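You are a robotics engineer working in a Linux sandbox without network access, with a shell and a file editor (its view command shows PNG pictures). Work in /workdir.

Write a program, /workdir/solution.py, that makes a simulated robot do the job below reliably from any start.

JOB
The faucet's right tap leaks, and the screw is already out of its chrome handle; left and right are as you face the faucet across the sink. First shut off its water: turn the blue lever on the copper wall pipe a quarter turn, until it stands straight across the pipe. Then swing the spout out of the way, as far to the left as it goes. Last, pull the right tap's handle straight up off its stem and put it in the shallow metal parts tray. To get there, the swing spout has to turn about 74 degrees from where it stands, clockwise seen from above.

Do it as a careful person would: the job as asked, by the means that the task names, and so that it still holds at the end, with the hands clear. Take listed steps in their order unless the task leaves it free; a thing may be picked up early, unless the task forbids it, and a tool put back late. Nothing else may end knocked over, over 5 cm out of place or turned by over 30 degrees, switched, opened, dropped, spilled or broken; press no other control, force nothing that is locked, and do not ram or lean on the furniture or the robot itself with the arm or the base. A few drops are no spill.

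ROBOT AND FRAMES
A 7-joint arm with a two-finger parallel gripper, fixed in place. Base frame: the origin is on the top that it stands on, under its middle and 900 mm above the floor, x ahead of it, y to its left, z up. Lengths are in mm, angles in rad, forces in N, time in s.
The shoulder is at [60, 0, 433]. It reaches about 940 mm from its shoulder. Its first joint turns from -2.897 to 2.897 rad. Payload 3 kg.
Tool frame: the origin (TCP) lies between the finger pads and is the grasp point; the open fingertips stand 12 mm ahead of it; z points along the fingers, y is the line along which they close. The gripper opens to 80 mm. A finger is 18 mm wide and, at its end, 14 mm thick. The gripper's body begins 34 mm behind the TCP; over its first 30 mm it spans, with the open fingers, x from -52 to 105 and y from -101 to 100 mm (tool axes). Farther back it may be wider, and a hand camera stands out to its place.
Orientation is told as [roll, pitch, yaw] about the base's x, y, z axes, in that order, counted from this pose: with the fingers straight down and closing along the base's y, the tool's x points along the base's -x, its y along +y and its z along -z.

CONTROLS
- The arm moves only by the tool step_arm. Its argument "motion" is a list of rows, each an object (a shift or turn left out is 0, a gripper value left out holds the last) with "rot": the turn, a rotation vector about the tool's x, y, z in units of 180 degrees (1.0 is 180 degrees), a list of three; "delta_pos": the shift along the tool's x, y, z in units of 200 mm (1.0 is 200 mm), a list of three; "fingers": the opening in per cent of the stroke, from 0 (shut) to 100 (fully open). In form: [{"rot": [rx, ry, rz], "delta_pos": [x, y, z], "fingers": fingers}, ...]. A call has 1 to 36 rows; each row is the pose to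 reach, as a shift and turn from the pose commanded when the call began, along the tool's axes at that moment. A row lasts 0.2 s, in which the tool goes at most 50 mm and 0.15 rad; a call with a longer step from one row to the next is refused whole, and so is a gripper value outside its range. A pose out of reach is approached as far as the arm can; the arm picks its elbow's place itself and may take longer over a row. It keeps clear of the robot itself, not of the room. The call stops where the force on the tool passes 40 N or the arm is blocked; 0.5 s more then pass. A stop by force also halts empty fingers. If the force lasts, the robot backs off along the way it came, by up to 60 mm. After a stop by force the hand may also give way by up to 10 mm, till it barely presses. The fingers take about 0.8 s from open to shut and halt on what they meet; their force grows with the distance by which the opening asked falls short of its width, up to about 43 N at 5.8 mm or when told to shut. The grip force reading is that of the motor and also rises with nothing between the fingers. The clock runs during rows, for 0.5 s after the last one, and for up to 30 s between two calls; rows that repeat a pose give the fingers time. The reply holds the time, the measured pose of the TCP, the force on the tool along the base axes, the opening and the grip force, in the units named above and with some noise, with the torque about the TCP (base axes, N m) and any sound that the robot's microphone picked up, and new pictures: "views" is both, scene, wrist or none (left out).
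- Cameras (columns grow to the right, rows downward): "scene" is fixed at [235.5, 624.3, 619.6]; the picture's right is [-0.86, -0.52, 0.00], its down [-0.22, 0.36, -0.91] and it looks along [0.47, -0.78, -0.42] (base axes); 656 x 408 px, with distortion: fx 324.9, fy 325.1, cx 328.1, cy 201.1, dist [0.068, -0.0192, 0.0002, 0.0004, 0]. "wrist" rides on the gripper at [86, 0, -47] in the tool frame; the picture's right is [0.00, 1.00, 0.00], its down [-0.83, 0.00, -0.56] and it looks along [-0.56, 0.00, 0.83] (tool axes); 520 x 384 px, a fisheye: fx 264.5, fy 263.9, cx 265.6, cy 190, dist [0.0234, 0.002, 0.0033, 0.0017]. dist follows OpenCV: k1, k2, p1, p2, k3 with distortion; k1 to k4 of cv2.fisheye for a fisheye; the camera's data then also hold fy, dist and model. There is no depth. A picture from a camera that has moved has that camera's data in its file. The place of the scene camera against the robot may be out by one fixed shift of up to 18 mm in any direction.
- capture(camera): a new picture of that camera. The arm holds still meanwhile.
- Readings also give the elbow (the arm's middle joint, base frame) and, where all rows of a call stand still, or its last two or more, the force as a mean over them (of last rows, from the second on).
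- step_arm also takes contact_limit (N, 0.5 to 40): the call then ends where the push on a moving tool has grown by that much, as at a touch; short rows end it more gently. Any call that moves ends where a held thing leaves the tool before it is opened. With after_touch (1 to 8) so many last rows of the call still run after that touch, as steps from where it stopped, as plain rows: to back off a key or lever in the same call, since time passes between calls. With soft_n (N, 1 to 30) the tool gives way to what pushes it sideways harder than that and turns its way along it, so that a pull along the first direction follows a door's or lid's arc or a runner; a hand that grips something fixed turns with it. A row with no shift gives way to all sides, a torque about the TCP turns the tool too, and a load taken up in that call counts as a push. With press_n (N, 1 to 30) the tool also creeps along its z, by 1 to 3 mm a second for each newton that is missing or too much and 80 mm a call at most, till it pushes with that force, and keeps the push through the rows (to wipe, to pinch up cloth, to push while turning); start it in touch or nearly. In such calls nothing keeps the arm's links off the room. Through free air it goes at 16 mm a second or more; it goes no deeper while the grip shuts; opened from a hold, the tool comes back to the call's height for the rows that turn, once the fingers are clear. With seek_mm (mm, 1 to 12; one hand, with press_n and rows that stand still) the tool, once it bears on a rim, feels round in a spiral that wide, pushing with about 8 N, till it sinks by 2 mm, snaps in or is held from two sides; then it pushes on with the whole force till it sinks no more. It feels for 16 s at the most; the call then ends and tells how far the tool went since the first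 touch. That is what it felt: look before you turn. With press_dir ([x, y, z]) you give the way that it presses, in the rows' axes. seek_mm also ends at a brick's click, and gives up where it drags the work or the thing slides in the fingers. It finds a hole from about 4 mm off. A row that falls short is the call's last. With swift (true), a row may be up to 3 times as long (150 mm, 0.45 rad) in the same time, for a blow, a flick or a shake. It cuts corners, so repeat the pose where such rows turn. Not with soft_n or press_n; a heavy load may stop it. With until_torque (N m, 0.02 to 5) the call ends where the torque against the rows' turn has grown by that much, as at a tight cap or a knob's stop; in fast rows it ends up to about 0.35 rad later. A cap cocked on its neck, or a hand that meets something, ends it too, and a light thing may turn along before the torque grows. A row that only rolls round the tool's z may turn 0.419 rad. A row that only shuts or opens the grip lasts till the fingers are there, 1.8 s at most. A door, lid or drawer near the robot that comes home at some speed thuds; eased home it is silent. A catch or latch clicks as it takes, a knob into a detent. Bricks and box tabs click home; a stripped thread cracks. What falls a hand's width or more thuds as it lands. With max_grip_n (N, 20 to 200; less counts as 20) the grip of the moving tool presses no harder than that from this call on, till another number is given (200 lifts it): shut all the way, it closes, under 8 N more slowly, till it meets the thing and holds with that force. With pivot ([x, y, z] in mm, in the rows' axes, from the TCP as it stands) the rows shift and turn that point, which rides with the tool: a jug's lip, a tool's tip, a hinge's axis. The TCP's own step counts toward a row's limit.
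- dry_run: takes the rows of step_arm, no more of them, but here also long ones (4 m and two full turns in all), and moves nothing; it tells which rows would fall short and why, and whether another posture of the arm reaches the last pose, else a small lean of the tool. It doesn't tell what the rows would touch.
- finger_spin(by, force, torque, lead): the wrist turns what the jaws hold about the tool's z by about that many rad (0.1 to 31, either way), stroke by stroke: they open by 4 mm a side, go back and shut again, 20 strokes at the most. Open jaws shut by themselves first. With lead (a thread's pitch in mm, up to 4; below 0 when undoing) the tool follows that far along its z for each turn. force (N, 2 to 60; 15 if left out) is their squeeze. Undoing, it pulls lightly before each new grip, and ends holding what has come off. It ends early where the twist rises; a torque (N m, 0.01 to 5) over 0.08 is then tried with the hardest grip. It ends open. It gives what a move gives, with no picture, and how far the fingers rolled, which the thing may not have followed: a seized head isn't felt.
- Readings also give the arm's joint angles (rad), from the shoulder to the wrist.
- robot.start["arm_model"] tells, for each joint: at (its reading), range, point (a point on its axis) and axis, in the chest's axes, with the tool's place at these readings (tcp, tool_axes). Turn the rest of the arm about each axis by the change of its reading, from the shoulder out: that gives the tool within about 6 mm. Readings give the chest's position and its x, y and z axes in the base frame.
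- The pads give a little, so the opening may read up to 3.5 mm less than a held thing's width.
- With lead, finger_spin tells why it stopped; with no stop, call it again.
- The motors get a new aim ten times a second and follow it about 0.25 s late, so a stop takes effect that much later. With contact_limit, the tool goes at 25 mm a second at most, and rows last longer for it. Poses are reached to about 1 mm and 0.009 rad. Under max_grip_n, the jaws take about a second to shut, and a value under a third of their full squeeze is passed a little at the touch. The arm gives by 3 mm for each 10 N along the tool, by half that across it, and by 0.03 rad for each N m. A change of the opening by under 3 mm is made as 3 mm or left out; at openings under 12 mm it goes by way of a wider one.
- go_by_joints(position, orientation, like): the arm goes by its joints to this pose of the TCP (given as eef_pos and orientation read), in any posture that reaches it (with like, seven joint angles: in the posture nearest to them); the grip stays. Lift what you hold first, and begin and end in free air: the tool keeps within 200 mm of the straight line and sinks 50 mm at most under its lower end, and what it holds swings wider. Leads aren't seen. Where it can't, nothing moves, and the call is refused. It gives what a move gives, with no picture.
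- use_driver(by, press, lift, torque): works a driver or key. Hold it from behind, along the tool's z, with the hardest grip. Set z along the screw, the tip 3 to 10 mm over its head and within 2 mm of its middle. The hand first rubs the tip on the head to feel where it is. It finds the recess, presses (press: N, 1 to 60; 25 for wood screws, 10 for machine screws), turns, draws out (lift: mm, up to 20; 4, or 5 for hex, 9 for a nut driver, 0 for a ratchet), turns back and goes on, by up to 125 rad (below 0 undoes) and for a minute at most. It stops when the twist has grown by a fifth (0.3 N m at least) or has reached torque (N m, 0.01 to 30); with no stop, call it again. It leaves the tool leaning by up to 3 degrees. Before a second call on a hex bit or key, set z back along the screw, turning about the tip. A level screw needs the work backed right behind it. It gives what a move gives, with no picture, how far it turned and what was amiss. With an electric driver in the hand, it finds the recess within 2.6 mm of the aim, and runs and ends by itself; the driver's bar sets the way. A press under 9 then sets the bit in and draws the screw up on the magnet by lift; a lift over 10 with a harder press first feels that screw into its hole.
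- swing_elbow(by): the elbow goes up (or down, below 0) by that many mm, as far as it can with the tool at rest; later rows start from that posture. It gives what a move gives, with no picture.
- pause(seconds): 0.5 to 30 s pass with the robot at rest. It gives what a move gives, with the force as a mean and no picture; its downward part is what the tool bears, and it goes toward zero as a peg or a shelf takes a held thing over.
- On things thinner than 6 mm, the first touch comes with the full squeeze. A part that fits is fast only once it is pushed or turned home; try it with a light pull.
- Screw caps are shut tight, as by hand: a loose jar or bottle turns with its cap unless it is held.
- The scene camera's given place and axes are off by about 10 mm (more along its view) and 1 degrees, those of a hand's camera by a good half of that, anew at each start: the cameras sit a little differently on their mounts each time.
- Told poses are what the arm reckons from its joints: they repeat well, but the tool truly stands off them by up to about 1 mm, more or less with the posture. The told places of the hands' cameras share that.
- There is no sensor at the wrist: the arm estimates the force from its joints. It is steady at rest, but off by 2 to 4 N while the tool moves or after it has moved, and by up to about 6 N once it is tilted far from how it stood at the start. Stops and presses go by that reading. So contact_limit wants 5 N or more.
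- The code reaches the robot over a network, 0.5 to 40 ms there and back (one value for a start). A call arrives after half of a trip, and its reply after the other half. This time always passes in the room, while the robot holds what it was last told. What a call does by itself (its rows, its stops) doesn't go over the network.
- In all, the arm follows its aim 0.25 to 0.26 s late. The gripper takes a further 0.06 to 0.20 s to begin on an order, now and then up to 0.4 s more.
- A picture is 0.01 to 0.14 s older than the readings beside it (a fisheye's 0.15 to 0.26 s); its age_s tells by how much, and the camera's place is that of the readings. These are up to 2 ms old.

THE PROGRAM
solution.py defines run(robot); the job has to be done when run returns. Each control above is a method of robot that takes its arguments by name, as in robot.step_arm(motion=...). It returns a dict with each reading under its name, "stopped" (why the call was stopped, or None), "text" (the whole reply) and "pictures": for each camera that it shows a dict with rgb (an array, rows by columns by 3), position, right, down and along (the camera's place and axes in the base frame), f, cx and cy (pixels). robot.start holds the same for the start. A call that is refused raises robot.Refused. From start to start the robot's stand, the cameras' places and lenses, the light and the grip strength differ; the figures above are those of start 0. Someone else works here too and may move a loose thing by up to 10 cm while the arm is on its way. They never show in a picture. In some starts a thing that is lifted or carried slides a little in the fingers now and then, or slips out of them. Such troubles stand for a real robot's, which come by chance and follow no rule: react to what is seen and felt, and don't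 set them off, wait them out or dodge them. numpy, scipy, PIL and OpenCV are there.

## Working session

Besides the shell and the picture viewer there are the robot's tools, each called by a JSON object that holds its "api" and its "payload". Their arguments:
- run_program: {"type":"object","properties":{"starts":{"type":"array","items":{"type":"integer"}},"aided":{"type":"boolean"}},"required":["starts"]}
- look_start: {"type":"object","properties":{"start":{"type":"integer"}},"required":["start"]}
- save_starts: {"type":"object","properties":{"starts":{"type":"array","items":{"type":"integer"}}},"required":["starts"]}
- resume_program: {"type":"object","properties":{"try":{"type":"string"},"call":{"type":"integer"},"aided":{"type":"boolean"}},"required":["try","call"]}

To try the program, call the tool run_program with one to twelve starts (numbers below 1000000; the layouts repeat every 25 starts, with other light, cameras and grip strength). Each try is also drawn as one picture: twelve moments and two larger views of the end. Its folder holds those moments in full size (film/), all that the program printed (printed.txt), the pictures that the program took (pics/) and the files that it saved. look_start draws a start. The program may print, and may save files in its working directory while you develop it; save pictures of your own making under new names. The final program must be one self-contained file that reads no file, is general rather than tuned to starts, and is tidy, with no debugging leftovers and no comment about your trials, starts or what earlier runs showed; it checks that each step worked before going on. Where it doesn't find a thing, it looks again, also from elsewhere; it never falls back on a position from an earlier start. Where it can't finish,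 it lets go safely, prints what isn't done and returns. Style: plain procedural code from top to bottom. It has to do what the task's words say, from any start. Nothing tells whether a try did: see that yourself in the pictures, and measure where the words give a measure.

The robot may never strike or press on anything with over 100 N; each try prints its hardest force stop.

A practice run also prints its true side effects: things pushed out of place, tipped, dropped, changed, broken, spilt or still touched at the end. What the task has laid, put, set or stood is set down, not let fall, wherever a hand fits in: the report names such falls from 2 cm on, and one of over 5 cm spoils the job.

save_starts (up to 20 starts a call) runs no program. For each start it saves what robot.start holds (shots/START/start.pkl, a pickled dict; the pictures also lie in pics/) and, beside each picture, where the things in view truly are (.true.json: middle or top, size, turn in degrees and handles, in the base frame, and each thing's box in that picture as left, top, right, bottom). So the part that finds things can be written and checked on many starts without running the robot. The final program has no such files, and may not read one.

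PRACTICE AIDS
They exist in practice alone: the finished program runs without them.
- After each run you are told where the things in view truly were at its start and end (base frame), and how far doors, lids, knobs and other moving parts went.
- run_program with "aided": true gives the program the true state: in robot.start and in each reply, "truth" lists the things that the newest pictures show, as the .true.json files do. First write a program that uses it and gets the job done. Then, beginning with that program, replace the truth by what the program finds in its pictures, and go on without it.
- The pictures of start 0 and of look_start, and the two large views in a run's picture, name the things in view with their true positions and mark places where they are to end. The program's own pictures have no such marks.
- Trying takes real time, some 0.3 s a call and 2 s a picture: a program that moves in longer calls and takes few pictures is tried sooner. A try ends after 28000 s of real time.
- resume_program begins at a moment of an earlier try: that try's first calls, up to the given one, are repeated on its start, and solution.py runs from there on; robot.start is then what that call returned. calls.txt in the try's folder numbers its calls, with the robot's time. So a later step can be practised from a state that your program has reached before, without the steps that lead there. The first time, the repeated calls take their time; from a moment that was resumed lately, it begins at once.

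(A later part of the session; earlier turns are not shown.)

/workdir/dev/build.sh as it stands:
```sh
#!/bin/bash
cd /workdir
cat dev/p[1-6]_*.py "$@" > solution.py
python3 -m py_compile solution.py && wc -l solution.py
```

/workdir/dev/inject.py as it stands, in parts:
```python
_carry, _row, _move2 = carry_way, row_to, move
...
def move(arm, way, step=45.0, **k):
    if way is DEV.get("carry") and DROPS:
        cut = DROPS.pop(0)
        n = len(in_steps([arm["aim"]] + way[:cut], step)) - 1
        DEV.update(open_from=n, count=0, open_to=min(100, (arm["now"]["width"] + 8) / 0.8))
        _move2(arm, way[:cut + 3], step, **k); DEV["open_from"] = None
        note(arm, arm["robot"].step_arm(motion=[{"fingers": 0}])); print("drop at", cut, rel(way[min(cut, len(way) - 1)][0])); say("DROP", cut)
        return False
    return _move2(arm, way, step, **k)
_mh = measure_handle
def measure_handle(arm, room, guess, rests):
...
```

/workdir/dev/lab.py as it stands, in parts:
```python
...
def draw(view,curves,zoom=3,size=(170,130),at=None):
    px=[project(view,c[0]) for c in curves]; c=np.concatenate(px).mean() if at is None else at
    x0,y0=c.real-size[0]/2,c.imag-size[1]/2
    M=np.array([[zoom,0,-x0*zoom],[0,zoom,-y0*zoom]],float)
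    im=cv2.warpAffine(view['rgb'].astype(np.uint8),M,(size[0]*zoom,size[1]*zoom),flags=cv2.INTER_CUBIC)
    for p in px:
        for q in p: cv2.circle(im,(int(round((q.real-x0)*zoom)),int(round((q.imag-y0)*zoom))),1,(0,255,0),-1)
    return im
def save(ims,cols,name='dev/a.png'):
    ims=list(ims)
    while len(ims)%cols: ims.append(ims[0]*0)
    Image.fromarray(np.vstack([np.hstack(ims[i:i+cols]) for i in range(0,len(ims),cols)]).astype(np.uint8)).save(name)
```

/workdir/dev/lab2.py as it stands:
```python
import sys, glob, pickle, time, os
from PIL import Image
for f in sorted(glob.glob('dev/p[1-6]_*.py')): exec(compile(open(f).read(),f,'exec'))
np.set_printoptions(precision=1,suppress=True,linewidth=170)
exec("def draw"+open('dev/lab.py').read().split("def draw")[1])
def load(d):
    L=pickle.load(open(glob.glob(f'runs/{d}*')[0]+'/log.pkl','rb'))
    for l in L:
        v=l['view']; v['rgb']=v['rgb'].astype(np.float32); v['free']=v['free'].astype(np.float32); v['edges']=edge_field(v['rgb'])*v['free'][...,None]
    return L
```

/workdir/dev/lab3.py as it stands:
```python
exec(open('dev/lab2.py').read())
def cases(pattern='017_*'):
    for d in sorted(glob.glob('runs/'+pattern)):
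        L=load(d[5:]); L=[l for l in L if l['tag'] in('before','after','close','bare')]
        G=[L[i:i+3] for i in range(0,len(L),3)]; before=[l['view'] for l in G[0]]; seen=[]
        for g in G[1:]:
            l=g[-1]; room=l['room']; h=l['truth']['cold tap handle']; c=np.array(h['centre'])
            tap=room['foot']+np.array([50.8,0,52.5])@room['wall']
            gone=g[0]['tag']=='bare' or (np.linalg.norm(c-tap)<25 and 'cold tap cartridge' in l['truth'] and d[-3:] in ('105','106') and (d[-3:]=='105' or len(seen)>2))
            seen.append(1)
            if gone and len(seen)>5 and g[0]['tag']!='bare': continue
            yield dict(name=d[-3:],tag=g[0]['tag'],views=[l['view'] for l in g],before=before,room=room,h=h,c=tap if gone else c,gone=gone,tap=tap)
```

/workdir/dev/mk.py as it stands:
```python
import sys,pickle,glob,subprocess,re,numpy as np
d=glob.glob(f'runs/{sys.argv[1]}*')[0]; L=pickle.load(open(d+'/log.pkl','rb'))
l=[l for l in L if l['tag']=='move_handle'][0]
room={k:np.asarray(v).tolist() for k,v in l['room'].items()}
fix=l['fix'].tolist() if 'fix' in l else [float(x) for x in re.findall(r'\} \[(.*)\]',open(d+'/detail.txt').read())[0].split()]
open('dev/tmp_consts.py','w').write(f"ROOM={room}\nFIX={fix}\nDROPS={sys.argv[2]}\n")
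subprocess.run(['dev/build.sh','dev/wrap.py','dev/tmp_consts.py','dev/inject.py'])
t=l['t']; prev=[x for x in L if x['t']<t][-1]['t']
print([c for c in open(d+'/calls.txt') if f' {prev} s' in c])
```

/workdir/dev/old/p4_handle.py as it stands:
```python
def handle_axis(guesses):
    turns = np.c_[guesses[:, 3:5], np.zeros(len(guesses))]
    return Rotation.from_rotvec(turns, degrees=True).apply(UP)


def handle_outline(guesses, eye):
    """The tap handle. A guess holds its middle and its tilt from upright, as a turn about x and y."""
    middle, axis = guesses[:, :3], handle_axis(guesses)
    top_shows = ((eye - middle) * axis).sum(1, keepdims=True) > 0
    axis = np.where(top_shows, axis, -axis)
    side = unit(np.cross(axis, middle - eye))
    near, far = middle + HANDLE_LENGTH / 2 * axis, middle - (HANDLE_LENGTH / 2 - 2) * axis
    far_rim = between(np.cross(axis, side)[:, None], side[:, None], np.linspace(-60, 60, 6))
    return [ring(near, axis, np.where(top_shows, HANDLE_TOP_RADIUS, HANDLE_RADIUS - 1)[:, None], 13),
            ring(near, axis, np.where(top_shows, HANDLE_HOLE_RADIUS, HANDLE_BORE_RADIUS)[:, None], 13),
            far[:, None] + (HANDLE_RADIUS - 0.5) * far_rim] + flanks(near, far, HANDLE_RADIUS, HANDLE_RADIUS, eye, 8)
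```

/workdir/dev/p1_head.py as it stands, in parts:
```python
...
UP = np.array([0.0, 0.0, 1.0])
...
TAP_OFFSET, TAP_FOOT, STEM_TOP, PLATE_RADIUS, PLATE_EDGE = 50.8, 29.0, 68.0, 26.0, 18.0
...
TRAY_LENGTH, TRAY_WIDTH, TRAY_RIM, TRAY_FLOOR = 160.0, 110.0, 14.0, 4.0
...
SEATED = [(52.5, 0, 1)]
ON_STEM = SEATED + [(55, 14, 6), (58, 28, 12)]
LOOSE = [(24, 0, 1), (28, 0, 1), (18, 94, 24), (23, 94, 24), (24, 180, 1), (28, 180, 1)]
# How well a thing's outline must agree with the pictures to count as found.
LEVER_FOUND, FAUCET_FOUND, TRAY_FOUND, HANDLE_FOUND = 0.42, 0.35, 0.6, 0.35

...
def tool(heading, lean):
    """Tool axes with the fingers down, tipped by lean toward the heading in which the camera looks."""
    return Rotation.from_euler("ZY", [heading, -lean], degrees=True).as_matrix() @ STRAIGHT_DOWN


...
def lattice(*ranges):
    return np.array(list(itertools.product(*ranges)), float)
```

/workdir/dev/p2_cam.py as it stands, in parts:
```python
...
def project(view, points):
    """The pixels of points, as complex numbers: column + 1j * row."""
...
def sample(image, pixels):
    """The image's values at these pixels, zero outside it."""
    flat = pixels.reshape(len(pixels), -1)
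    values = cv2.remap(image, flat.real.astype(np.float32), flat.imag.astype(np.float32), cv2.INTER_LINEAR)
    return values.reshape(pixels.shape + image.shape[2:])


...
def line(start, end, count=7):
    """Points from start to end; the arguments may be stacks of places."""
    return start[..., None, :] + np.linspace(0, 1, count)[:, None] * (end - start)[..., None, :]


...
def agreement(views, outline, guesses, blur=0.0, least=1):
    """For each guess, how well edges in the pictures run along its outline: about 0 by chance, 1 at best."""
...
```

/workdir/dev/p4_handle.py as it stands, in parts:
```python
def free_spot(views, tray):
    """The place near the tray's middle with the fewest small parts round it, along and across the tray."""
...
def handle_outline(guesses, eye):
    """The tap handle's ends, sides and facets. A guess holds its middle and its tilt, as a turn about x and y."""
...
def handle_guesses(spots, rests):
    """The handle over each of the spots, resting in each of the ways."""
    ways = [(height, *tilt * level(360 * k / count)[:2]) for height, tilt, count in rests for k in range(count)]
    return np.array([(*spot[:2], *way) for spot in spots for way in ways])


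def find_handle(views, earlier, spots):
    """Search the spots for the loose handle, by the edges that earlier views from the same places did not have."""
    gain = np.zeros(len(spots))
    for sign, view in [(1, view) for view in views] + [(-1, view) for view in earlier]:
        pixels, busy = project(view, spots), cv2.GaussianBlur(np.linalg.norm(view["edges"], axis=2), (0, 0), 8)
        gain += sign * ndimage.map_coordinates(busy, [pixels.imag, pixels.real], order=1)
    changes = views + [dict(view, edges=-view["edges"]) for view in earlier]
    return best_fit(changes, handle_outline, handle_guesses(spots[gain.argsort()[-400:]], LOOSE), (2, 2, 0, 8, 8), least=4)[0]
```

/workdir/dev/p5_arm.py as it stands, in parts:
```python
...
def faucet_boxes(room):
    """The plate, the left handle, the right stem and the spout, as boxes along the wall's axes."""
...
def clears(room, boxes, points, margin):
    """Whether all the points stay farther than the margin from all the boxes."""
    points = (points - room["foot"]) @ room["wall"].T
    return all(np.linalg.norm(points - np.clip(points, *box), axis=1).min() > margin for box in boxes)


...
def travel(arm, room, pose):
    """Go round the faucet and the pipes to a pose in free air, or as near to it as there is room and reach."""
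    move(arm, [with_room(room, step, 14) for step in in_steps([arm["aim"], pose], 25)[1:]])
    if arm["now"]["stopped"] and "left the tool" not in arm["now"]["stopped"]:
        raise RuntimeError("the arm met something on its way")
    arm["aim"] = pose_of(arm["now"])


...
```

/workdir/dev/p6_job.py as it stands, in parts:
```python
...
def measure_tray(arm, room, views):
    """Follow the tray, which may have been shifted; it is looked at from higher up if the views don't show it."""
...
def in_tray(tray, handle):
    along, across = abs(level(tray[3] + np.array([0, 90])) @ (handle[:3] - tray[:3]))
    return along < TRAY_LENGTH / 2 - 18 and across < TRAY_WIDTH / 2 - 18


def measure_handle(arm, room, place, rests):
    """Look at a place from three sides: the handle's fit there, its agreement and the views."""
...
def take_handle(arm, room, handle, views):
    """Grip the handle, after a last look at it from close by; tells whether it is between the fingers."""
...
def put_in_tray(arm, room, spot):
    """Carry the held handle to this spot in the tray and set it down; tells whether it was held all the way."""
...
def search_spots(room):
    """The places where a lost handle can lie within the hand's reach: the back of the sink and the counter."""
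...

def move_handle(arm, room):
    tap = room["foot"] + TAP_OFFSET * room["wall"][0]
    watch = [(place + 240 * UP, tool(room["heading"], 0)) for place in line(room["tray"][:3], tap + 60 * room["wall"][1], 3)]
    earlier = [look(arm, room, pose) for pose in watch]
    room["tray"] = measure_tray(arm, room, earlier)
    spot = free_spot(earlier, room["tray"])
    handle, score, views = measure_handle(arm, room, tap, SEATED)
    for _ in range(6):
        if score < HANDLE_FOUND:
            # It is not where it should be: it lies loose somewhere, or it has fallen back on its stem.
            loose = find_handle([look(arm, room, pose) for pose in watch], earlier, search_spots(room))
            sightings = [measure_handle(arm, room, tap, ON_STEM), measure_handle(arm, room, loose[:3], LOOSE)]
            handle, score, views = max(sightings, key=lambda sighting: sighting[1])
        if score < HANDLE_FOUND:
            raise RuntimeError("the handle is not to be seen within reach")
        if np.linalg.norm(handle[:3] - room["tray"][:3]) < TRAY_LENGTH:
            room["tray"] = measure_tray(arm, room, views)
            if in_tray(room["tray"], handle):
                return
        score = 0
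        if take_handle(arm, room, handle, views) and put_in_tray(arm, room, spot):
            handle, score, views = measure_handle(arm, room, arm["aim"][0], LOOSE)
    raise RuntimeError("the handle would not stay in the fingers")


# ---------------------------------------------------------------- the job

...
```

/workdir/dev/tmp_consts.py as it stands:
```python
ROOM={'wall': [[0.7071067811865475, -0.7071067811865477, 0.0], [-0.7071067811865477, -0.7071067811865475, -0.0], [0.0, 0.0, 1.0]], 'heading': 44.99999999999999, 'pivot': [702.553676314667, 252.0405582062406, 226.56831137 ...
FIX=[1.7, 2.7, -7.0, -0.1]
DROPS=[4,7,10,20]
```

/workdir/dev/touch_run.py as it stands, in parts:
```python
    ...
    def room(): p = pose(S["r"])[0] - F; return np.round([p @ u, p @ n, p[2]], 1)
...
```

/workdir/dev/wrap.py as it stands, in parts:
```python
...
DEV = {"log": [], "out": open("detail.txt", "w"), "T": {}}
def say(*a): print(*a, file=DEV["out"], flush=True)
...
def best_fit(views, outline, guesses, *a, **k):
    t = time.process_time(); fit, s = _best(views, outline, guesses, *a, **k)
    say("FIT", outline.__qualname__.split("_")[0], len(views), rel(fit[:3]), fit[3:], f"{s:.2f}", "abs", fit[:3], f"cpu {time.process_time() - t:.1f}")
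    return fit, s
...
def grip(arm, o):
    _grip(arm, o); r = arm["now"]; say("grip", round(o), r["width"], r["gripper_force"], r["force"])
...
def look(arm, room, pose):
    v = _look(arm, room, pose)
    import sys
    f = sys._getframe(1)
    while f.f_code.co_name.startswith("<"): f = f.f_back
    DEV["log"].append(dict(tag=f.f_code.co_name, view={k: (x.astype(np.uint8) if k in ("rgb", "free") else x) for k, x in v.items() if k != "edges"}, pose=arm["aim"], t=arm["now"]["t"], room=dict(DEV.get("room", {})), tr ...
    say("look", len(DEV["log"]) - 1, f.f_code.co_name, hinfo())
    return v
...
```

```bash
cd /workdir && python3 dev/mk.py 023_start102 "[5,13,6]"; grep -n "capture" runs/023_start102/calls.txt | sed -n 13,18p
```

```text
902 solution.py
['77 109.9 s step_arm\n', '78 109.9 s capture\n']
49:49 77.6 s capture
76:76 107.9 s capture
78:78 109.9 s capture
80:80 113.9 s capture
82:82 116.3 s capture
84:84 118.7 s capture
```

{"api": "resume_program", "payload": {"try": "023_start102", "call": 78, "aided": true}}

```text
start 102: the program ran to its end; ended at 287 s after 130 calls; force stops 0; side effects: none; picture: runs/024_start102/film.png
truly, at the start (base frame, mm): cold shut-off valve middle [703.0, 251.0, 285.0], turned to 90.0 degrees (shut 0.0, open 90.0); swing spout middle [251.0, 578.0, 121.0], turned to 17.0 degrees (shut -60.0, open 60.0); hot shut-off valve middle [594.0, 360.0, 230.0], turned to -0.0 degrees (shut 0.0, open 90.0)
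truly, at the end (base frame, mm): cold shut-off valve middle [742.0, 212.0, 230.0], turned to -0.0 degrees (shut 0.0, open 90.0); swing spout middle [218.0, 654.0, 121.0], turned to -60.0 degrees (shut -60.0, open 60.0); cold tap middle [319.0, 601.0, 55.0], turned to 0.0 degrees (shut 0.0, open 180.0); cold tap handle middle [510.0, 211.0, 28.0], turned 122.0 degrees; parts tray middle [527.0, 209.0, 7.0], turned -45.0 degrees; new washer middle [534.0, 244.0, 6.0], turned -45.0 degrees; small o-ring middle [556.0, 217.0, 5.0], turned -45.0 degrees; new washer middle [509.0, 262.0, 6.0], turned -45.0 degrees; worn washer middle [580.0, 191.0, 6.0], turned -45.0 degrees; hot shut-off valve middle [594.0, 360.0, 230.0], turned to -0.0 degrees (shut 0.0, open 90.0); thread tape spool middle [640.0, 124.0, 8.0], turned -45.0 degrees; combination wrench middle [438.0, 57.0, 5.0], turned -103.0 degrees; flat screwdriver middle [311.0, 134.0, 13.0], turned -111.0 degrees; cold index cap middle [693.0, 198.0, 2.0], turned -45.0 degrees; adjustable spanner middle [502.0, -21.0, 8.0], turned -111.0 degrees; lid middle [718.0, 82.0, 24.0], turned -45.0 degrees
truly, parts that move: cold shut-off valve turns from 0 (shut) to 90 (open) degrees: 90 at the start, 0 to 90 on the way, -0 at the end; swing spout turns from -60 (shut) to 60 (open) degrees: 17 at the start, -60 to 17 on the way, -60 at the end; hot shut-off valve turns from 0 (shut) to 90 (open) degrees: -0 at the start, -0 to -0 on the way, -0 at the end; spout outlet turns from 0 (shut) to 0 (open) degrees: 0 at the start, 0 to 0 on the way, 0 at the end; cold tap turns from 0 (shut) to 180 (open) degrees: 0 at the start, 0 to 0 on the way, 0 at the end
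  1 0.42 [51. -3. 52.] [0. 0. 1.] TRUE [53.1 -4.  52. ] tilt 0 yaw 0
drop at 5 [ 50.9  -2.6 101.5]
  3 0.51 [52. -4. 52.] [-0.1  0.   1. ] TRUE [53.1 -4.  54. ] tilt 0 yaw -1
  6 0.31 [47. -1. 18.] [ 0.9  0.3 -0.2] TRUE [53.1 -4.  54. ] tilt 0 yaw -1
drop at 13 [200.4 -28.   47.5]
  3 0.34 [53. 12. 58.] [0.1 0.4 0.9] TRUE [232.7 -50.6  28. ] tilt 0 yaw 29
  6 0.38 [230. -46.  24.] [-0.1 -0.1  1. ] TRUE [232.7 -50.6  28. ] tilt 0 yaw 29
drop at 6 [229.6 -45.8  48.6]
  3 0.36 [51. 10. 55.] [-0.1  0.4  0.9] TRUE [261.  -20.9  28. ] tilt 0 yaw 157
  6 0.45 [266. -21.  24.] [ 0. -0.  1.] TRUE [261.  -20.9  28. ] tilt 0 yaw 157
  6 0.66 [465. 137.  24.] [-0. -0.  1.] TRUE [460.4 136.   28. ] tilt 0 yaw 167
done
```

```bash
cd /workdir && grep -E "^FIT handle|DROP|^reach|^grip 0|False" runs/024_start102/detail.txt | cut -c1-150; cat > dev/e24.py <<'E'
exec(open('dev/lab2.py').read())
L=load(sys.argv[1]); M=[l for l in L if l['tag']=='measure_handle']
ims=[]
for k in map(int,sys.argv[2:]):
    g=M[3*k:3*k+3]; views=[l['view'] for l in g]; room=g[0]['room']
    c=np.array(g[-1]['truth']['cold tap handle']['centre']); tap=room['foot']+np.array([50.8,0,52.5])@room['wall']
    attap=np.linalg.norm((g[-1]['pose'][0]-tap)[:2])<40
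    at=tap if attap else c
    f,s=best_fit(views,handle_outline,handle_guesses(at[:2]+lattice(range(-18,19,3),range(-18,19,3)),ON_STEM if attap else LOOSE),(1.5,1.5,0,4,4),least=2)
    print(k,attap,f,s,[agreement([v],handle_outline,f[None]).round(2).tolist() for v in views])
    ims+=[draw(v,handle_outline(f[None],v['eye']),3,(130,110)) for v in views]
save(ims,3)
E
python3 dev/e24.py 024 0 3 4 6
```

```text
FIT handle 3 [50.9 -3.1 52.5] [0. 0.] 0.42 abs [318.8 598.9  52.5] cpu 0.3
reach True 44.99999999999999 -19.999999999999996
grip 0 36.9 41.4 [0.3, 2.1, 1.7]
DROP 5
grip 0 0.0 30.5 [0.1, 1.2, -2.5]
FIT handle 6 [42.2 32.6 23. ] [-64.5 -69.4] 0.10 abs [287.5 579.9  23. ] cpu 1.0
FIT handle 3 [52.  -3.6 52.5] [-2.  -2.5] 0.51 abs [319.9 598.5  52.5] cpu 0.4
FIT handle 3 [47.3 -0.8 18. ] [88.4 46. ] 0.31 abs [314.7 599.9  18. ] cpu 0.5
reach True 44.99999999999999 -19.999999999999996
grip 0 36.9 41.1 [-4.4, 2.1, 1.1]
DROP 13
grip 0 0.0 32.2 [-2.0, 2.5, -2.3]
FIT handle 6 [228.2 -47.9  24. ] [ 5. -3.] 0.24 abs [475.9 505.3  24. ] cpu 1.3
FIT handle 3 [52.7 11.9 58. ] [ 19.2 -15. ] 0.34 abs [309.4 587.1  58. ] cpu 0.4
FIT handle 3 [230.2 -46.5  24. ] [-7.   2.5] 0.38 abs [476.3 502.8  24. ] cpu 0.5
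reach True 5.0 -19.999999999999996
grip 0 36.9 40.9 [-3.2, 1.0, -1.9]
DROP 6
grip 0 32.7 41.0 [-1.9, 3.3, -1.5]
move 1 {'contact_limit': 6} to [265.5 -16.4  14. ] at [265.7 -16.6  50.7] t 226.5 F [-1.3, 2.5, -1.5] 32.7 40.4 False stopped in row 4: the force on t
FIT handle 6 [263.8 -17.8  24. ] [-2.  3.] 0.21 abs [479.8 458.8  24. ] cpu 1.3
FIT handle 3 [50.9  9.7 55. ] [ 15.5 -21.1] 0.36 abs [309.8 589.9  55. ] cpu 0.3
FIT handle 3 [266.5 -20.7  24. ] [0.5 1. ] 0.45 abs [483.7 459.   24. ] cpu 0.5
reach True 35.00000000000002 -19.999999999999996
grip 0 36.9 40.9 [-2.4, 1.2, 1.8]
grip 0 36.9 40.8 [0.0, 2.4, -1.3]
move 1 {'contact_limit': 6} to [464.8 137.3  14. ] at [464.4 136.3  23.9] t 275.8 F [-2.8, 2.5, 1.0] 36.9 41.0 False stopped in row 21: the force on t
move 1 {'contact_limit': 6} to [464.4 136.3  14. ] at [464.9 137.1  24. ] t 276.8 F [-2.2, 2.9, 1.5] 36.9 40.9 False stopped in row 2: the force on th
FIT handle 3 [464.9 136.8  24. ] [-2.  2.] 0.66 abs [512.6 207.3  24. ] cpu 0.4
0 True [319.9 597.8  52.5  -1.5  -3. ] 0.48868024349212646 [[0.59], [0.32], [0.55]]
3 True [309.4 587.1  58.   19.2 -15. ] 0.34370513757069904 [[0.15], [0.49], [0.39]]
4 False [476.3 502.9  24.   -7.    2.5] 0.37892353534698486 [[0.3], [0.43], [0.4]]
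6 False [483.6 459.6  24.    1.5   1.5] 0.4503720800081889 [[0.47], [0.51], [0.37]]
```

View /workdir/dev/a.png

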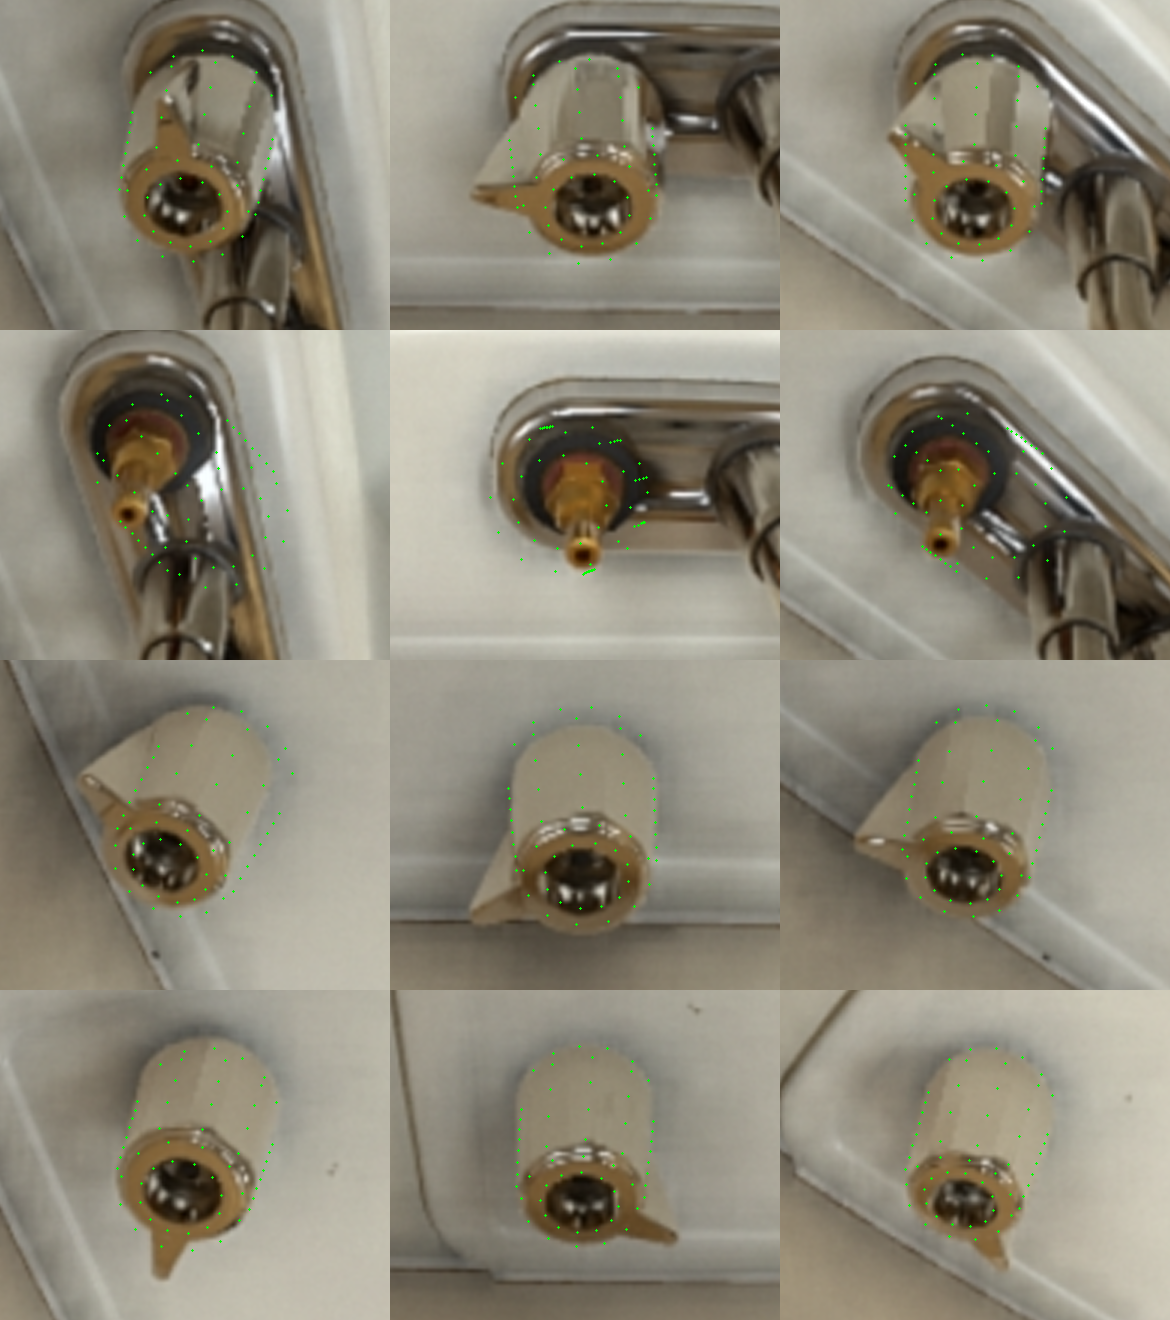

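```bash
cd /workdir && cat > dev/e25.py <<'E'
exec(open('dev/lab3.py').read())
def brass(views,tap):
    out=[]
    for v in views:
        warm=np.log((v['rgb'][...,0]+5)/(v['rgb'][...,2]+5))
        pts=line(tap*[1,1,0]+32*UP,tap*[1,1,0]+60*UP,15)
        out.append(np.median(sample(warm,project(v,pts)))-np.percentile(warm[v['free']>0],15))
    return np.round(out,2).tolist()
for c in cases():
    if c['tag'] in('close','bare') and np.linalg.norm(c['c']-c['tap'])<25: print(c['name'],c['tag'],'GONE' if c['gone'] else c['h']['tilt'],brass(c['views'],c['tap']))
for d in sorted(glob.glob('runs/019*')+glob.glob('runs/02[034]*')):
    M=[l for l in load(d[5:]) if l['tag']=='measure_handle']
    for k in range(0,len(M),3):
        g=M[k:k+3]; room=g[0]['room']; tap=room['foot']+np.array([50.8,0,52.5])@room['wall']
        if np.linalg.norm((g[-1]['pose'][0]-tap)[:2])<40: print(d[5:],k//3,brass([l['view'] for l in g],tap))
E
python3 dev/e25.py
```

```text
103 close 0 [0.18000000715255737, 0.20999999344348907, 0.1599999964237213]
103 close 26 [0.25, 0.20000000298023224, 0.30000001192092896]
104 close 0 [0.33000001311302185, 0.30000001192092896, 0.15000000596046448]
104 close 28 [0.6100000143051147, 0.20000000298023224, 0.20000000298023224]
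104 bare GONE [0.9800000190734863, 1.149999976158142, 1.0800000429153442]
105 close 0 [0.1899999976158142, 0.18000000715255737, 0.15000000596046448]
105 close GONE [0.8799999952316284, 1.0199999809265137, 0.9900000095367432]
105 close GONE [1.0, 1.0499999523162842, 1.0199999809265137]
106 close 0 [0.5699999928474426, 0.1599999964237213, 0.15000000596046448]
106 close 26 [0.6899999976158142, 0.20999999344348907, 0.18000000715255737]
106 close GONE [0.9599999785423279, 0.8500000238418579, 0.9300000071525574]
107 close 0 [0.20999999344348907, 0.3700000047683716, 0.14000000059604645]
107 bare GONE [0.9800000190734863, 1.0800000429153442, 0.9700000286102295]
108 close 0 [0.18000000715255737, 0.18000000715255737, 0.14000000059604645]
108 bare GONE [0.9300000071525574, 0.949999988079071, 1.0]
019_start109 0 [0.46000000834465027, 0.17000000178813934, 0.11999999731779099]
019_start110 0 [0.2199999988079071, 0.18000000715255737, 0.18000000715255737]
020_start111 0 [0.10999999940395355, 0.20000000298023224, 0.18000000715255737]
020_start112 0 [0.36000001430511475, 0.20000000298023224, 0.1599999964237213]
020_start113 0 [0.10999999940395355, 0.27000001072883606, 0.1599999964237213]
020_start115 0 [0.23000000417232513, 0.25, 0.14000000059604645]
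020_start116 0 [0.17000000178813934, 0.15000000596046448, 0.1599999964237213]
020_start118 0 [0.15000000596046448, 0.15000000596046448, 0.12999999523162842]
023_start102 0 [0.1899999976158142, 0.14000000059604645, 0.20999999344348907]
023_start103 0 [0.20000000298023224, 0.20000000298023224, 0.18000000715255737]
023_start107 0 [0.27000001072883606, 0.1599999964237213, 0.15000000596046448]
023_start114 0 [0.2199999988079071, 0.1899999976158142, 0.2199999988079071]
023_start117 0 [0.2199999988079071, 0.23000000417232513, 0.15000000596046448]
024_start102 0 [0.23999999463558197, 0.1599999964237213, 0.20999999344348907]
024_start102 1 [0.2199999988079071, 0.15000000596046448, 0.20999999344348907]
024_start102 3 [0.7900000214576721, 1.0199999809265137, 0.9100000262260437]
024_start102 5 [0.9399999976158142, 1.059999942779541, 0.8199999928474426]
```

```bash
cd /workdir && cat > dev/e26.py <<'E'
exec(open('dev/lab3.py').read())
C=[c for c in cases('017_start107') if c['tag']=='after']; c=C[-1]; room=c['room']
for a,b in zip(c['views'],c['before']): print(a['eye']-b['eye'],np.degrees(Rotation.from_matrix(a['axes']@b['axes'].T).as_rotvec()))
spots=search_spots(room)
for _ in range(3):
    f=find_handle(c['views'],c['before'],spots); print(room['wall']@(f[:3]-room['foot'])); spots=spots[np.linalg.norm(spots-f[:3],axis=1)>35]
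save([cv2.resize(v['rgb'],None,fx=.8,fy=.8) for v in c['before']+c['views']],3)
E
python3 dev/e26.py
```

```text
[ 33.5 -27.1 -63.1] [ 11.  -17.6  17.7]
[ 154.6 -195.4  -62.4] [ 10.8 -17.   17. ]
[ 271.4 -362.   -63.1] [ 11.2 -16.3  16.9]
[354.  263.9  18. ]
[487.1 131.2  23. ]
[-167.6   -3.5   24. ]
```

View /workdir/dev/a.png

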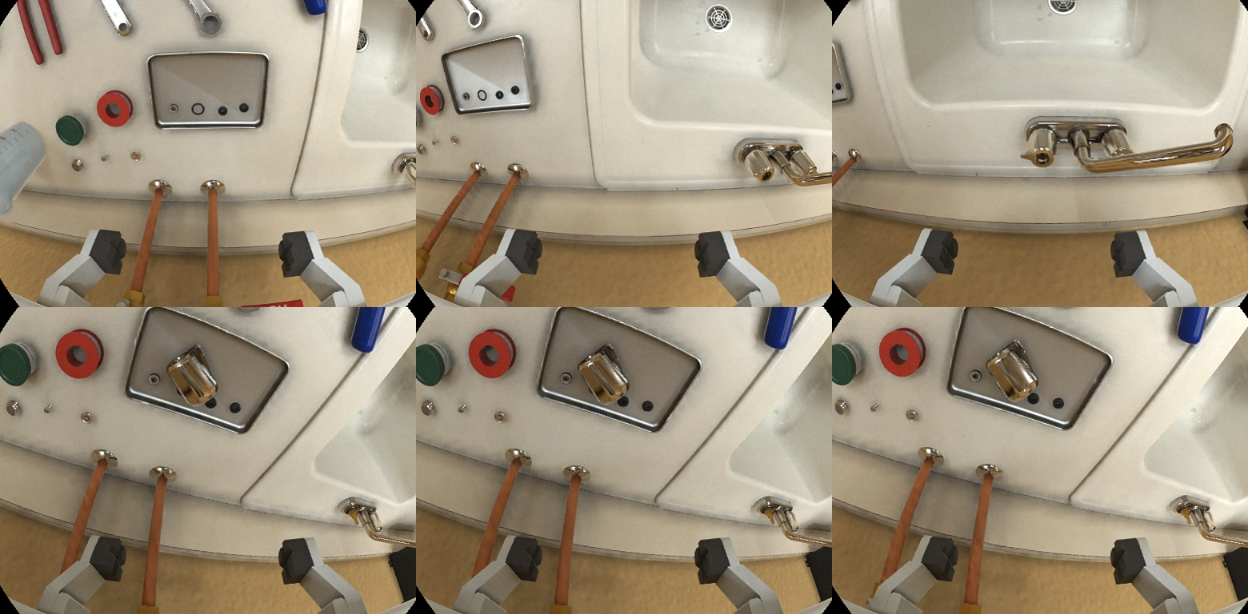

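```bash
cd /workdir && python3 - <<'E'
def sub(f,a,b):
    s=open(f).read(); assert s.count(a)==1,(f,a,s.count(a)); open(f,'w').write(s.replace(a,b))
sub('dev/p1_head.py',"= 0.42, 0.35, 0.6, 0.35","= 0.42, 0.35, 0.6, 0.32")
sub('dev/p4_handle.py','''def find_handle(views''','''def stem_is_bare(views, tap):
    """Whether the tap shows brass, which is far warmer in colour than chrome or the white sink."""
    stem, warmth = line(tap + (TAP_FOOT + 3) * UP, tap + (STEM_TOP - 8) * UP, 15), []
    for view in views:
        warm = np.log((view["rgb"][..., 0] + 5) / (view["rgb"][..., 2] + 5))
        warmth.append(np.median(sample(warm, project(view, stem))) - np.percentile(warm[view["free"] > 0], 15))
    return np.median(warmth) > 0.6


def find_handle(views''')
s=open('dev/p6_job.py').read()
a=s.index('def move_handle'); b=s.index('# ---------------------------------------------------------------- the job')
s=s[:a]+'''def recover_handle(arm, room, tap, watch, earlier):
    """Find a handle that is not where it should be: back on its stem, or else loose on the sink or the counter."""
    handle, score, views = measure_handle(arm, room, tap, ON_STEM)
    if score > HANDLE_FOUND and not stem_is_bare(views, tap):
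        return handle, score, views
    later, spots = [look(arm, room, pose) for pose in watch], search_spots(room)
    for _ in range(3):
        place = find_handle(later, earlier, spots)[:3]
        handle, score, views = measure_handle(arm, room, place, LOOSE)
        if score > HANDLE_FOUND:
            return handle, score, views
        spots = spots[np.linalg.norm(spots - place, axis=1) > 35]
    raise RuntimeError("the handle is not to be seen within reach")


def move_handle(arm, room):
    tap = room["foot"] + TAP_OFFSET * room["wall"][0]
    watch = [(place + 240 * UP, tool(room["heading"], 0)) for place in line(room["tray"][:3], tap + 60 * room["wall"][1], 3)]
    earlier = [look(arm, room, pose) for pose in watch]
    room["tray"] = measure_tray(arm, room, earlier)
    spot = free_spot(earlier, room["tray"])
    handle, score, views = measure_handle(arm, room, tap, SEATED)
    if score > HANDLE_FOUND:
        tap = handle[:3] * [1, 1, 0]
    for _ in range(6):
        if score <= HANDLE_FOUND:
            handle, score, views = recover_handle(arm, room, tap, watch, earlier)
        if np.linalg.norm(handle[:3] - room["tray"][:3]) < TRAY_LENGTH:
            room["tray"] = measure_tray(arm, room, views)
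            if in_tray(room["tray"], handle):
                return
        score = 0
        if take_handle(arm, room, handle, views) and put_in_tray(arm, room, spot):
            handle, score, views = measure_handle(arm, room, arm["aim"][0], LOOSE)
    raise RuntimeError("the handle would not stay in the fingers")


'''+s[b:]
open('dev/p6_job.py','w').write(s)
E
for r in 023_start103 023_start107 020_start112; do python3 dev/mk.py $r "[]"; done; python3 dev/mk.py 023_start103 "[9,20,24]"
```

```text
923 solution.py
['78 113.7 s step_arm\n', '79 113.7 s capture\n']
923 solution.py
['68 105.4 s step_arm\n', '69 105.4 s capture\n']
923 solution.py
['74 109.6 s step_arm\n', '75 109.6 s capture\n']
923 solution.py
['78 113.7 s step_arm\n', '79 113.7 s capture\n']
```

{"api": "resume_program", "payload": {"try": "023_start103", "call": 79, "aided": true}}

```text
start 103: the program ran to its end; ended at 183 s after 50 calls; force stops 0; side effects: none; picture: runs/025_start103/film.png
truly, at the start (base frame, mm): cold shut-off valve middle [286.0, -597.0, 285.0], turned to 90.0 degrees (shut 0.0, open 90.0); swing spout middle [613.0, -145.0, 121.0], turned to 17.0 degrees (shut -60.0, open 60.0); hot shut-off valve middle [395.0, -488.0, 230.0], turned to -0.0 degrees (shut 0.0, open 90.0)
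truly, at the end (base frame, mm): cold shut-off valve middle [247.0, -636.0, 230.0], turned to -0.0 degrees (shut 0.0, open 90.0); swing spout middle [689.0, -112.0, 121.0], turned to -60.0 degrees (shut -60.0, open 60.0); cold tap middle [636.0, -213.0, 55.0], turned to 0.0 degrees (shut 0.0, open 180.0); cold tap cartridge middle [636.0, -213.0, 32.0], turned -135.0 degrees; hot tap handle middle [711.0, -138.0, 52.0], turned 45.0 degrees; spout outlet middle [711.0, -31.0, 137.0], turned to 0.0 degrees (shut 0.0, open 0.0); hot shut-off valve middle [395.0, -488.0, 230.0], turned to -0.0 degrees (shut 0.0, open 90.0); new washer middle [279.0, -428.0, 6.0], turned -135.0 degrees; parts tray middle [244.0, -421.0, 7.0], turned -135.0 degrees
truly, parts that move: cold shut-off valve turns from 0 (shut) to 90 (open) degrees: 90 at the start, -0 to 90 on the way, -0 at the end; swing spout turns from -60 (shut) to 60 (open) degrees: 17 at the start, -60 to 17 on the way, -60 at the end; hot shut-off valve turns from 0 (shut) to 90 (open) degrees: -0 at the start, -0 to -0 on the way, -0 at the end; aerators drawer slides from 0 (shut) to 115 (open) mm: 0 at the start, 0 to 0 on the way, 0 at the end; nuts drawer slides from 0 (shut) to 115 (open) mm: 0 at the start, 0 to 0 on the way, 0 at the end; caps drawer slides from 0 (shut) to 115 (open) mm: 0 at the start, 0 to 0 on the way, 0 at the end; spout outlet turns from 0 (shut) to 0 (open) degrees: 0 at the start, 0 to 0 on the way, 0 at the end; cold tap turns from 0 (shut) to 180 (open) degrees: 0 at the start, 0 to 0 on the way, 0 at the end
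  1 0.49 [49. -1. 52.] [0. 0. 1.] TRUE [51.5 -0.8 52. ] tilt 0 yaw 0
drop at 9 [ 98.4 -28.   99.5]
  3 0.38 [47. 10. 55.] [-0.   0.4  0.9] TRUE [51.5 -0.8 52. ] tilt 0 yaw 0
  6 0.27 [ 53. -47.  18.] [-0.2  0.9 -0.3] TRUE [51.5 -0.8 52. ] tilt 0 yaw 0
  6 0.40 [54.  2. 18.] [-0.3  0.9 -0.2] TRUE [51.5 -0.8 52. ] tilt 0 yaw 0
FAILED the hand has no room to take the handle where it lies
```

```bash
cd /workdir && grep -E "^FIT handle|DROP|^reach|^grip|False" runs/025_start103/detail.txt | cut -c1-150; cat > dev/e27.py <<'E'
exec(open('dev/lab2.py').read())
L=load(sys.argv[1]); W=[l for l in L if l['tag'] in('move_handle','recover_handle')]
save([cv2.resize(l['view']['rgb'],None,fx=.8,fy=.8) for l in W[:3]+W[-3:]+L[-3:]],3)
E
python3 dev/e27.py 025
```

```text
FIT handle 3 [48.5 -0.6 52.5] [0. 0.] 0.49 abs [ 635.  -212.8   52.5] cpu 0.4
reach True 45.0 -19.999999999999996
grip 64 63.6 0.1 [0.6, 0.4, -0.4]
grip 0 36.8 40.2 [-0.1, -0.3, 0.1]
DROP 9
grip 0 0.0 31.3 [0.3, 0.1, -0.5]
grip 12 12.0 0.2 [0.4, 0.0, -0.4]
grip 80 79.8 0.1 [0.1, 0.4, -1.1]
FIT handle 3 [47.3 10.2 55. ] [-18. -15.] 0.38 abs [ 628.2 -204.2   55. ] cpu 0.4
FIT handle 6 [ 67.6 -58.6  18. ] [-105.8   29.4] 0.11 abs [ 662.  -267.5   18. ] cpu 1.5
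FIT handle 3 [ 53.1 -46.8  18. ] [-89.4 -60. ] 0.27 abs [ 664.  -248.9   18. ] cpu 0.6
FIT handle 6 [81.6 -1.1 23. ] [ 74.4 -51. ] 0.09 abs [ 611.7 -236.3   23. ] cpu 1.4
FIT handle 3 [53.6  2.2 18. ] [-87.4 -46.5] 0.40 abs [ 629.4 -214.4   18. ] cpu 0.6
```

View /workdir/dev/a.png

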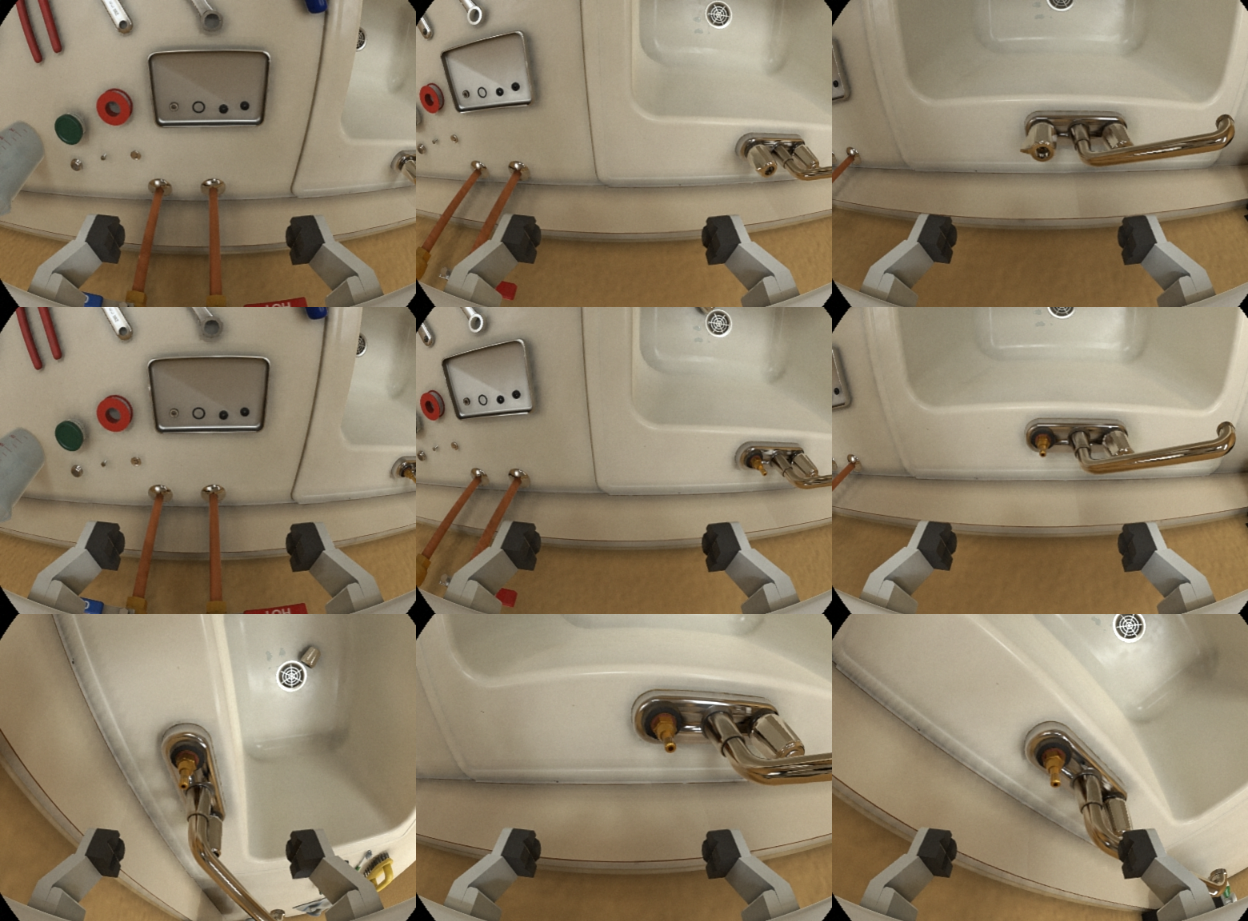

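```bash
cd /workdir && cat runs/018_start105/printed.txt | cut -c1-260; sed -n '/development wrappers/,$p' runs/018_start105/solution.py | tail -50; tail -30 runs/018_start105/solution.py
```

```text
cold tap handle [  92.  214. -325.] 93 [46.0, 38.0, 48.0]
    for t in r.get("truth", []): T[t["name"]] = t
    return r
def begin(robot):
    S["robot"] = robot
    note(robot.start); note(robot.pause(seconds=0.5)); S["cmd"] = pose(S["r"])
def short(r): return f"p={r['eef_pos']} F={r['force']} w={r['width']} gf={r['gripper_force']} stop={(r['stopped'] or '')[:50]}"
def go(way, tag="", fingers=None, step=40.0, **kw):
    p, R = S["cmd"]
    r = note(S["robot"].step_arm(motion=rows_to(p, R, way, fingers, step), **kw))
    S["cmd"] = pose(r) if r["stopped"] else way[-1]
    if tag: print(tag, "miss", np.round(way[-1][0] - pose(r)[0], 1), short(r))
    return r
def look(tag):
    r = note(S["robot"].capture(camera="wrist"))
    LOG.append(dict(tag=tag, cam=r["pictures"]["wrist"], r={k: v for k, v in S["r"].items() if k != "pictures"}, truth=dict(T)))
    pickle.dump(LOG, open("log.pkl", "wb"))
def grip(f): return note(S["robot"].step_arm(motion=[{"fingers": f}]))
def frame():
    y = np.radians(T["hot tap handle"]["yaw"] + 180); u = np.array([np.cos(y), np.sin(y), 0]); n = np.cross(u, UP)
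    F = np.array(T["swing spout"]["pivot"], float); F[2] = 0
    return F, u, n, np.degrees(np.arctan2(-n[1], -n[0]))
def run(robot):
    begin(robot); look("first")
    F, u, n, H = frame()
    def at(a, b, z): return F + a * u + b * n + z * UP
    for k, (a, b, z, yaw, lean) in enumerate(((30, 230, 230, 0, -10), (60, 260, 80, 45, -10), (0, 200, 80, 0, -15))):
        go([(at(a, b, z), tool(H + yaw, lean))]); look(f"b{k}")
    for name, t in T.items():
        c = np.array(t["centre"]) - F
        if c[2] < 0: print(name, np.round([c @ u, c @ n, c[2]]), t.get("tilt"), t.get("size"))
```

View /workdir/runs/018_start105/film.png

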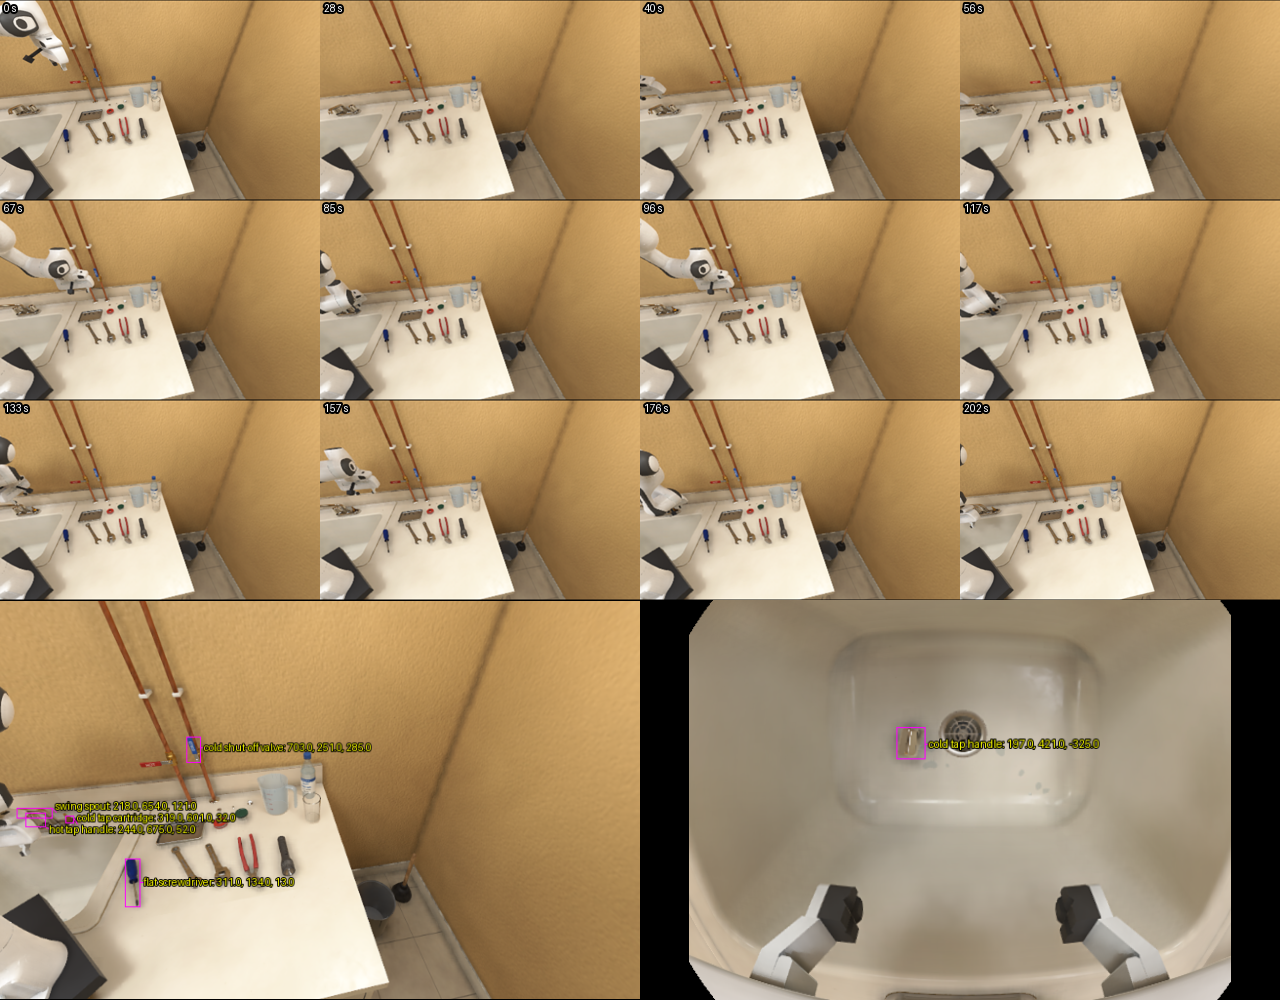

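```bash
cd /workdir && python3 - <<'E'
def sub(f,a,b):
    s=open(f).read(); assert s.count(a)==1,(f,a,s.count(a)); open(f,'w').write(s.replace(a,b))
sub('dev/p6_job.py','''        if score > HANDLE_FOUND:
            return handle, score, views
        spots =''','''        if score > HANDLE_FOUND and clears(room, faucet_boxes(room), handle[None, :3], 8):
            return handle, score, views
        spots =''')
sub('dev/inject.py','''        cut = DROPS.pop(0)
''','''        cut = DROPS.pop(0)
        if isinstance(cut, tuple):
            room = DEV["room"]; _move2(arm, way[:7], step); p, ax = arm["aim"]
            goal = room["foot"] + np.array(cut[:3]) @ room["wall"]
            travel(arm, room, (p * [1, 1, 0] + 125 * UP, ax)); travel(arm, room, (goal * [1, 1, 0] + 125 * UP, tool(room["heading"] + cut[3], cut[4])))
            travel(arm, room, (goal, arm["aim"][1])); grip(arm, 60); travel(arm, room, (goal + 30 * UP, arm["aim"][1])); grip(arm, 0); print("drop at", cut); say("DROP", cut)
            return False
''')
E
python3 dev/mk.py 023_start103 "[(330,60,75,45,55),(400,-10,70,45,50),(470,130,70,45,55)]"
```

```text
929 solution.py
['78 113.7 s step_arm\n', '79 113.7 s capture\n']
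```

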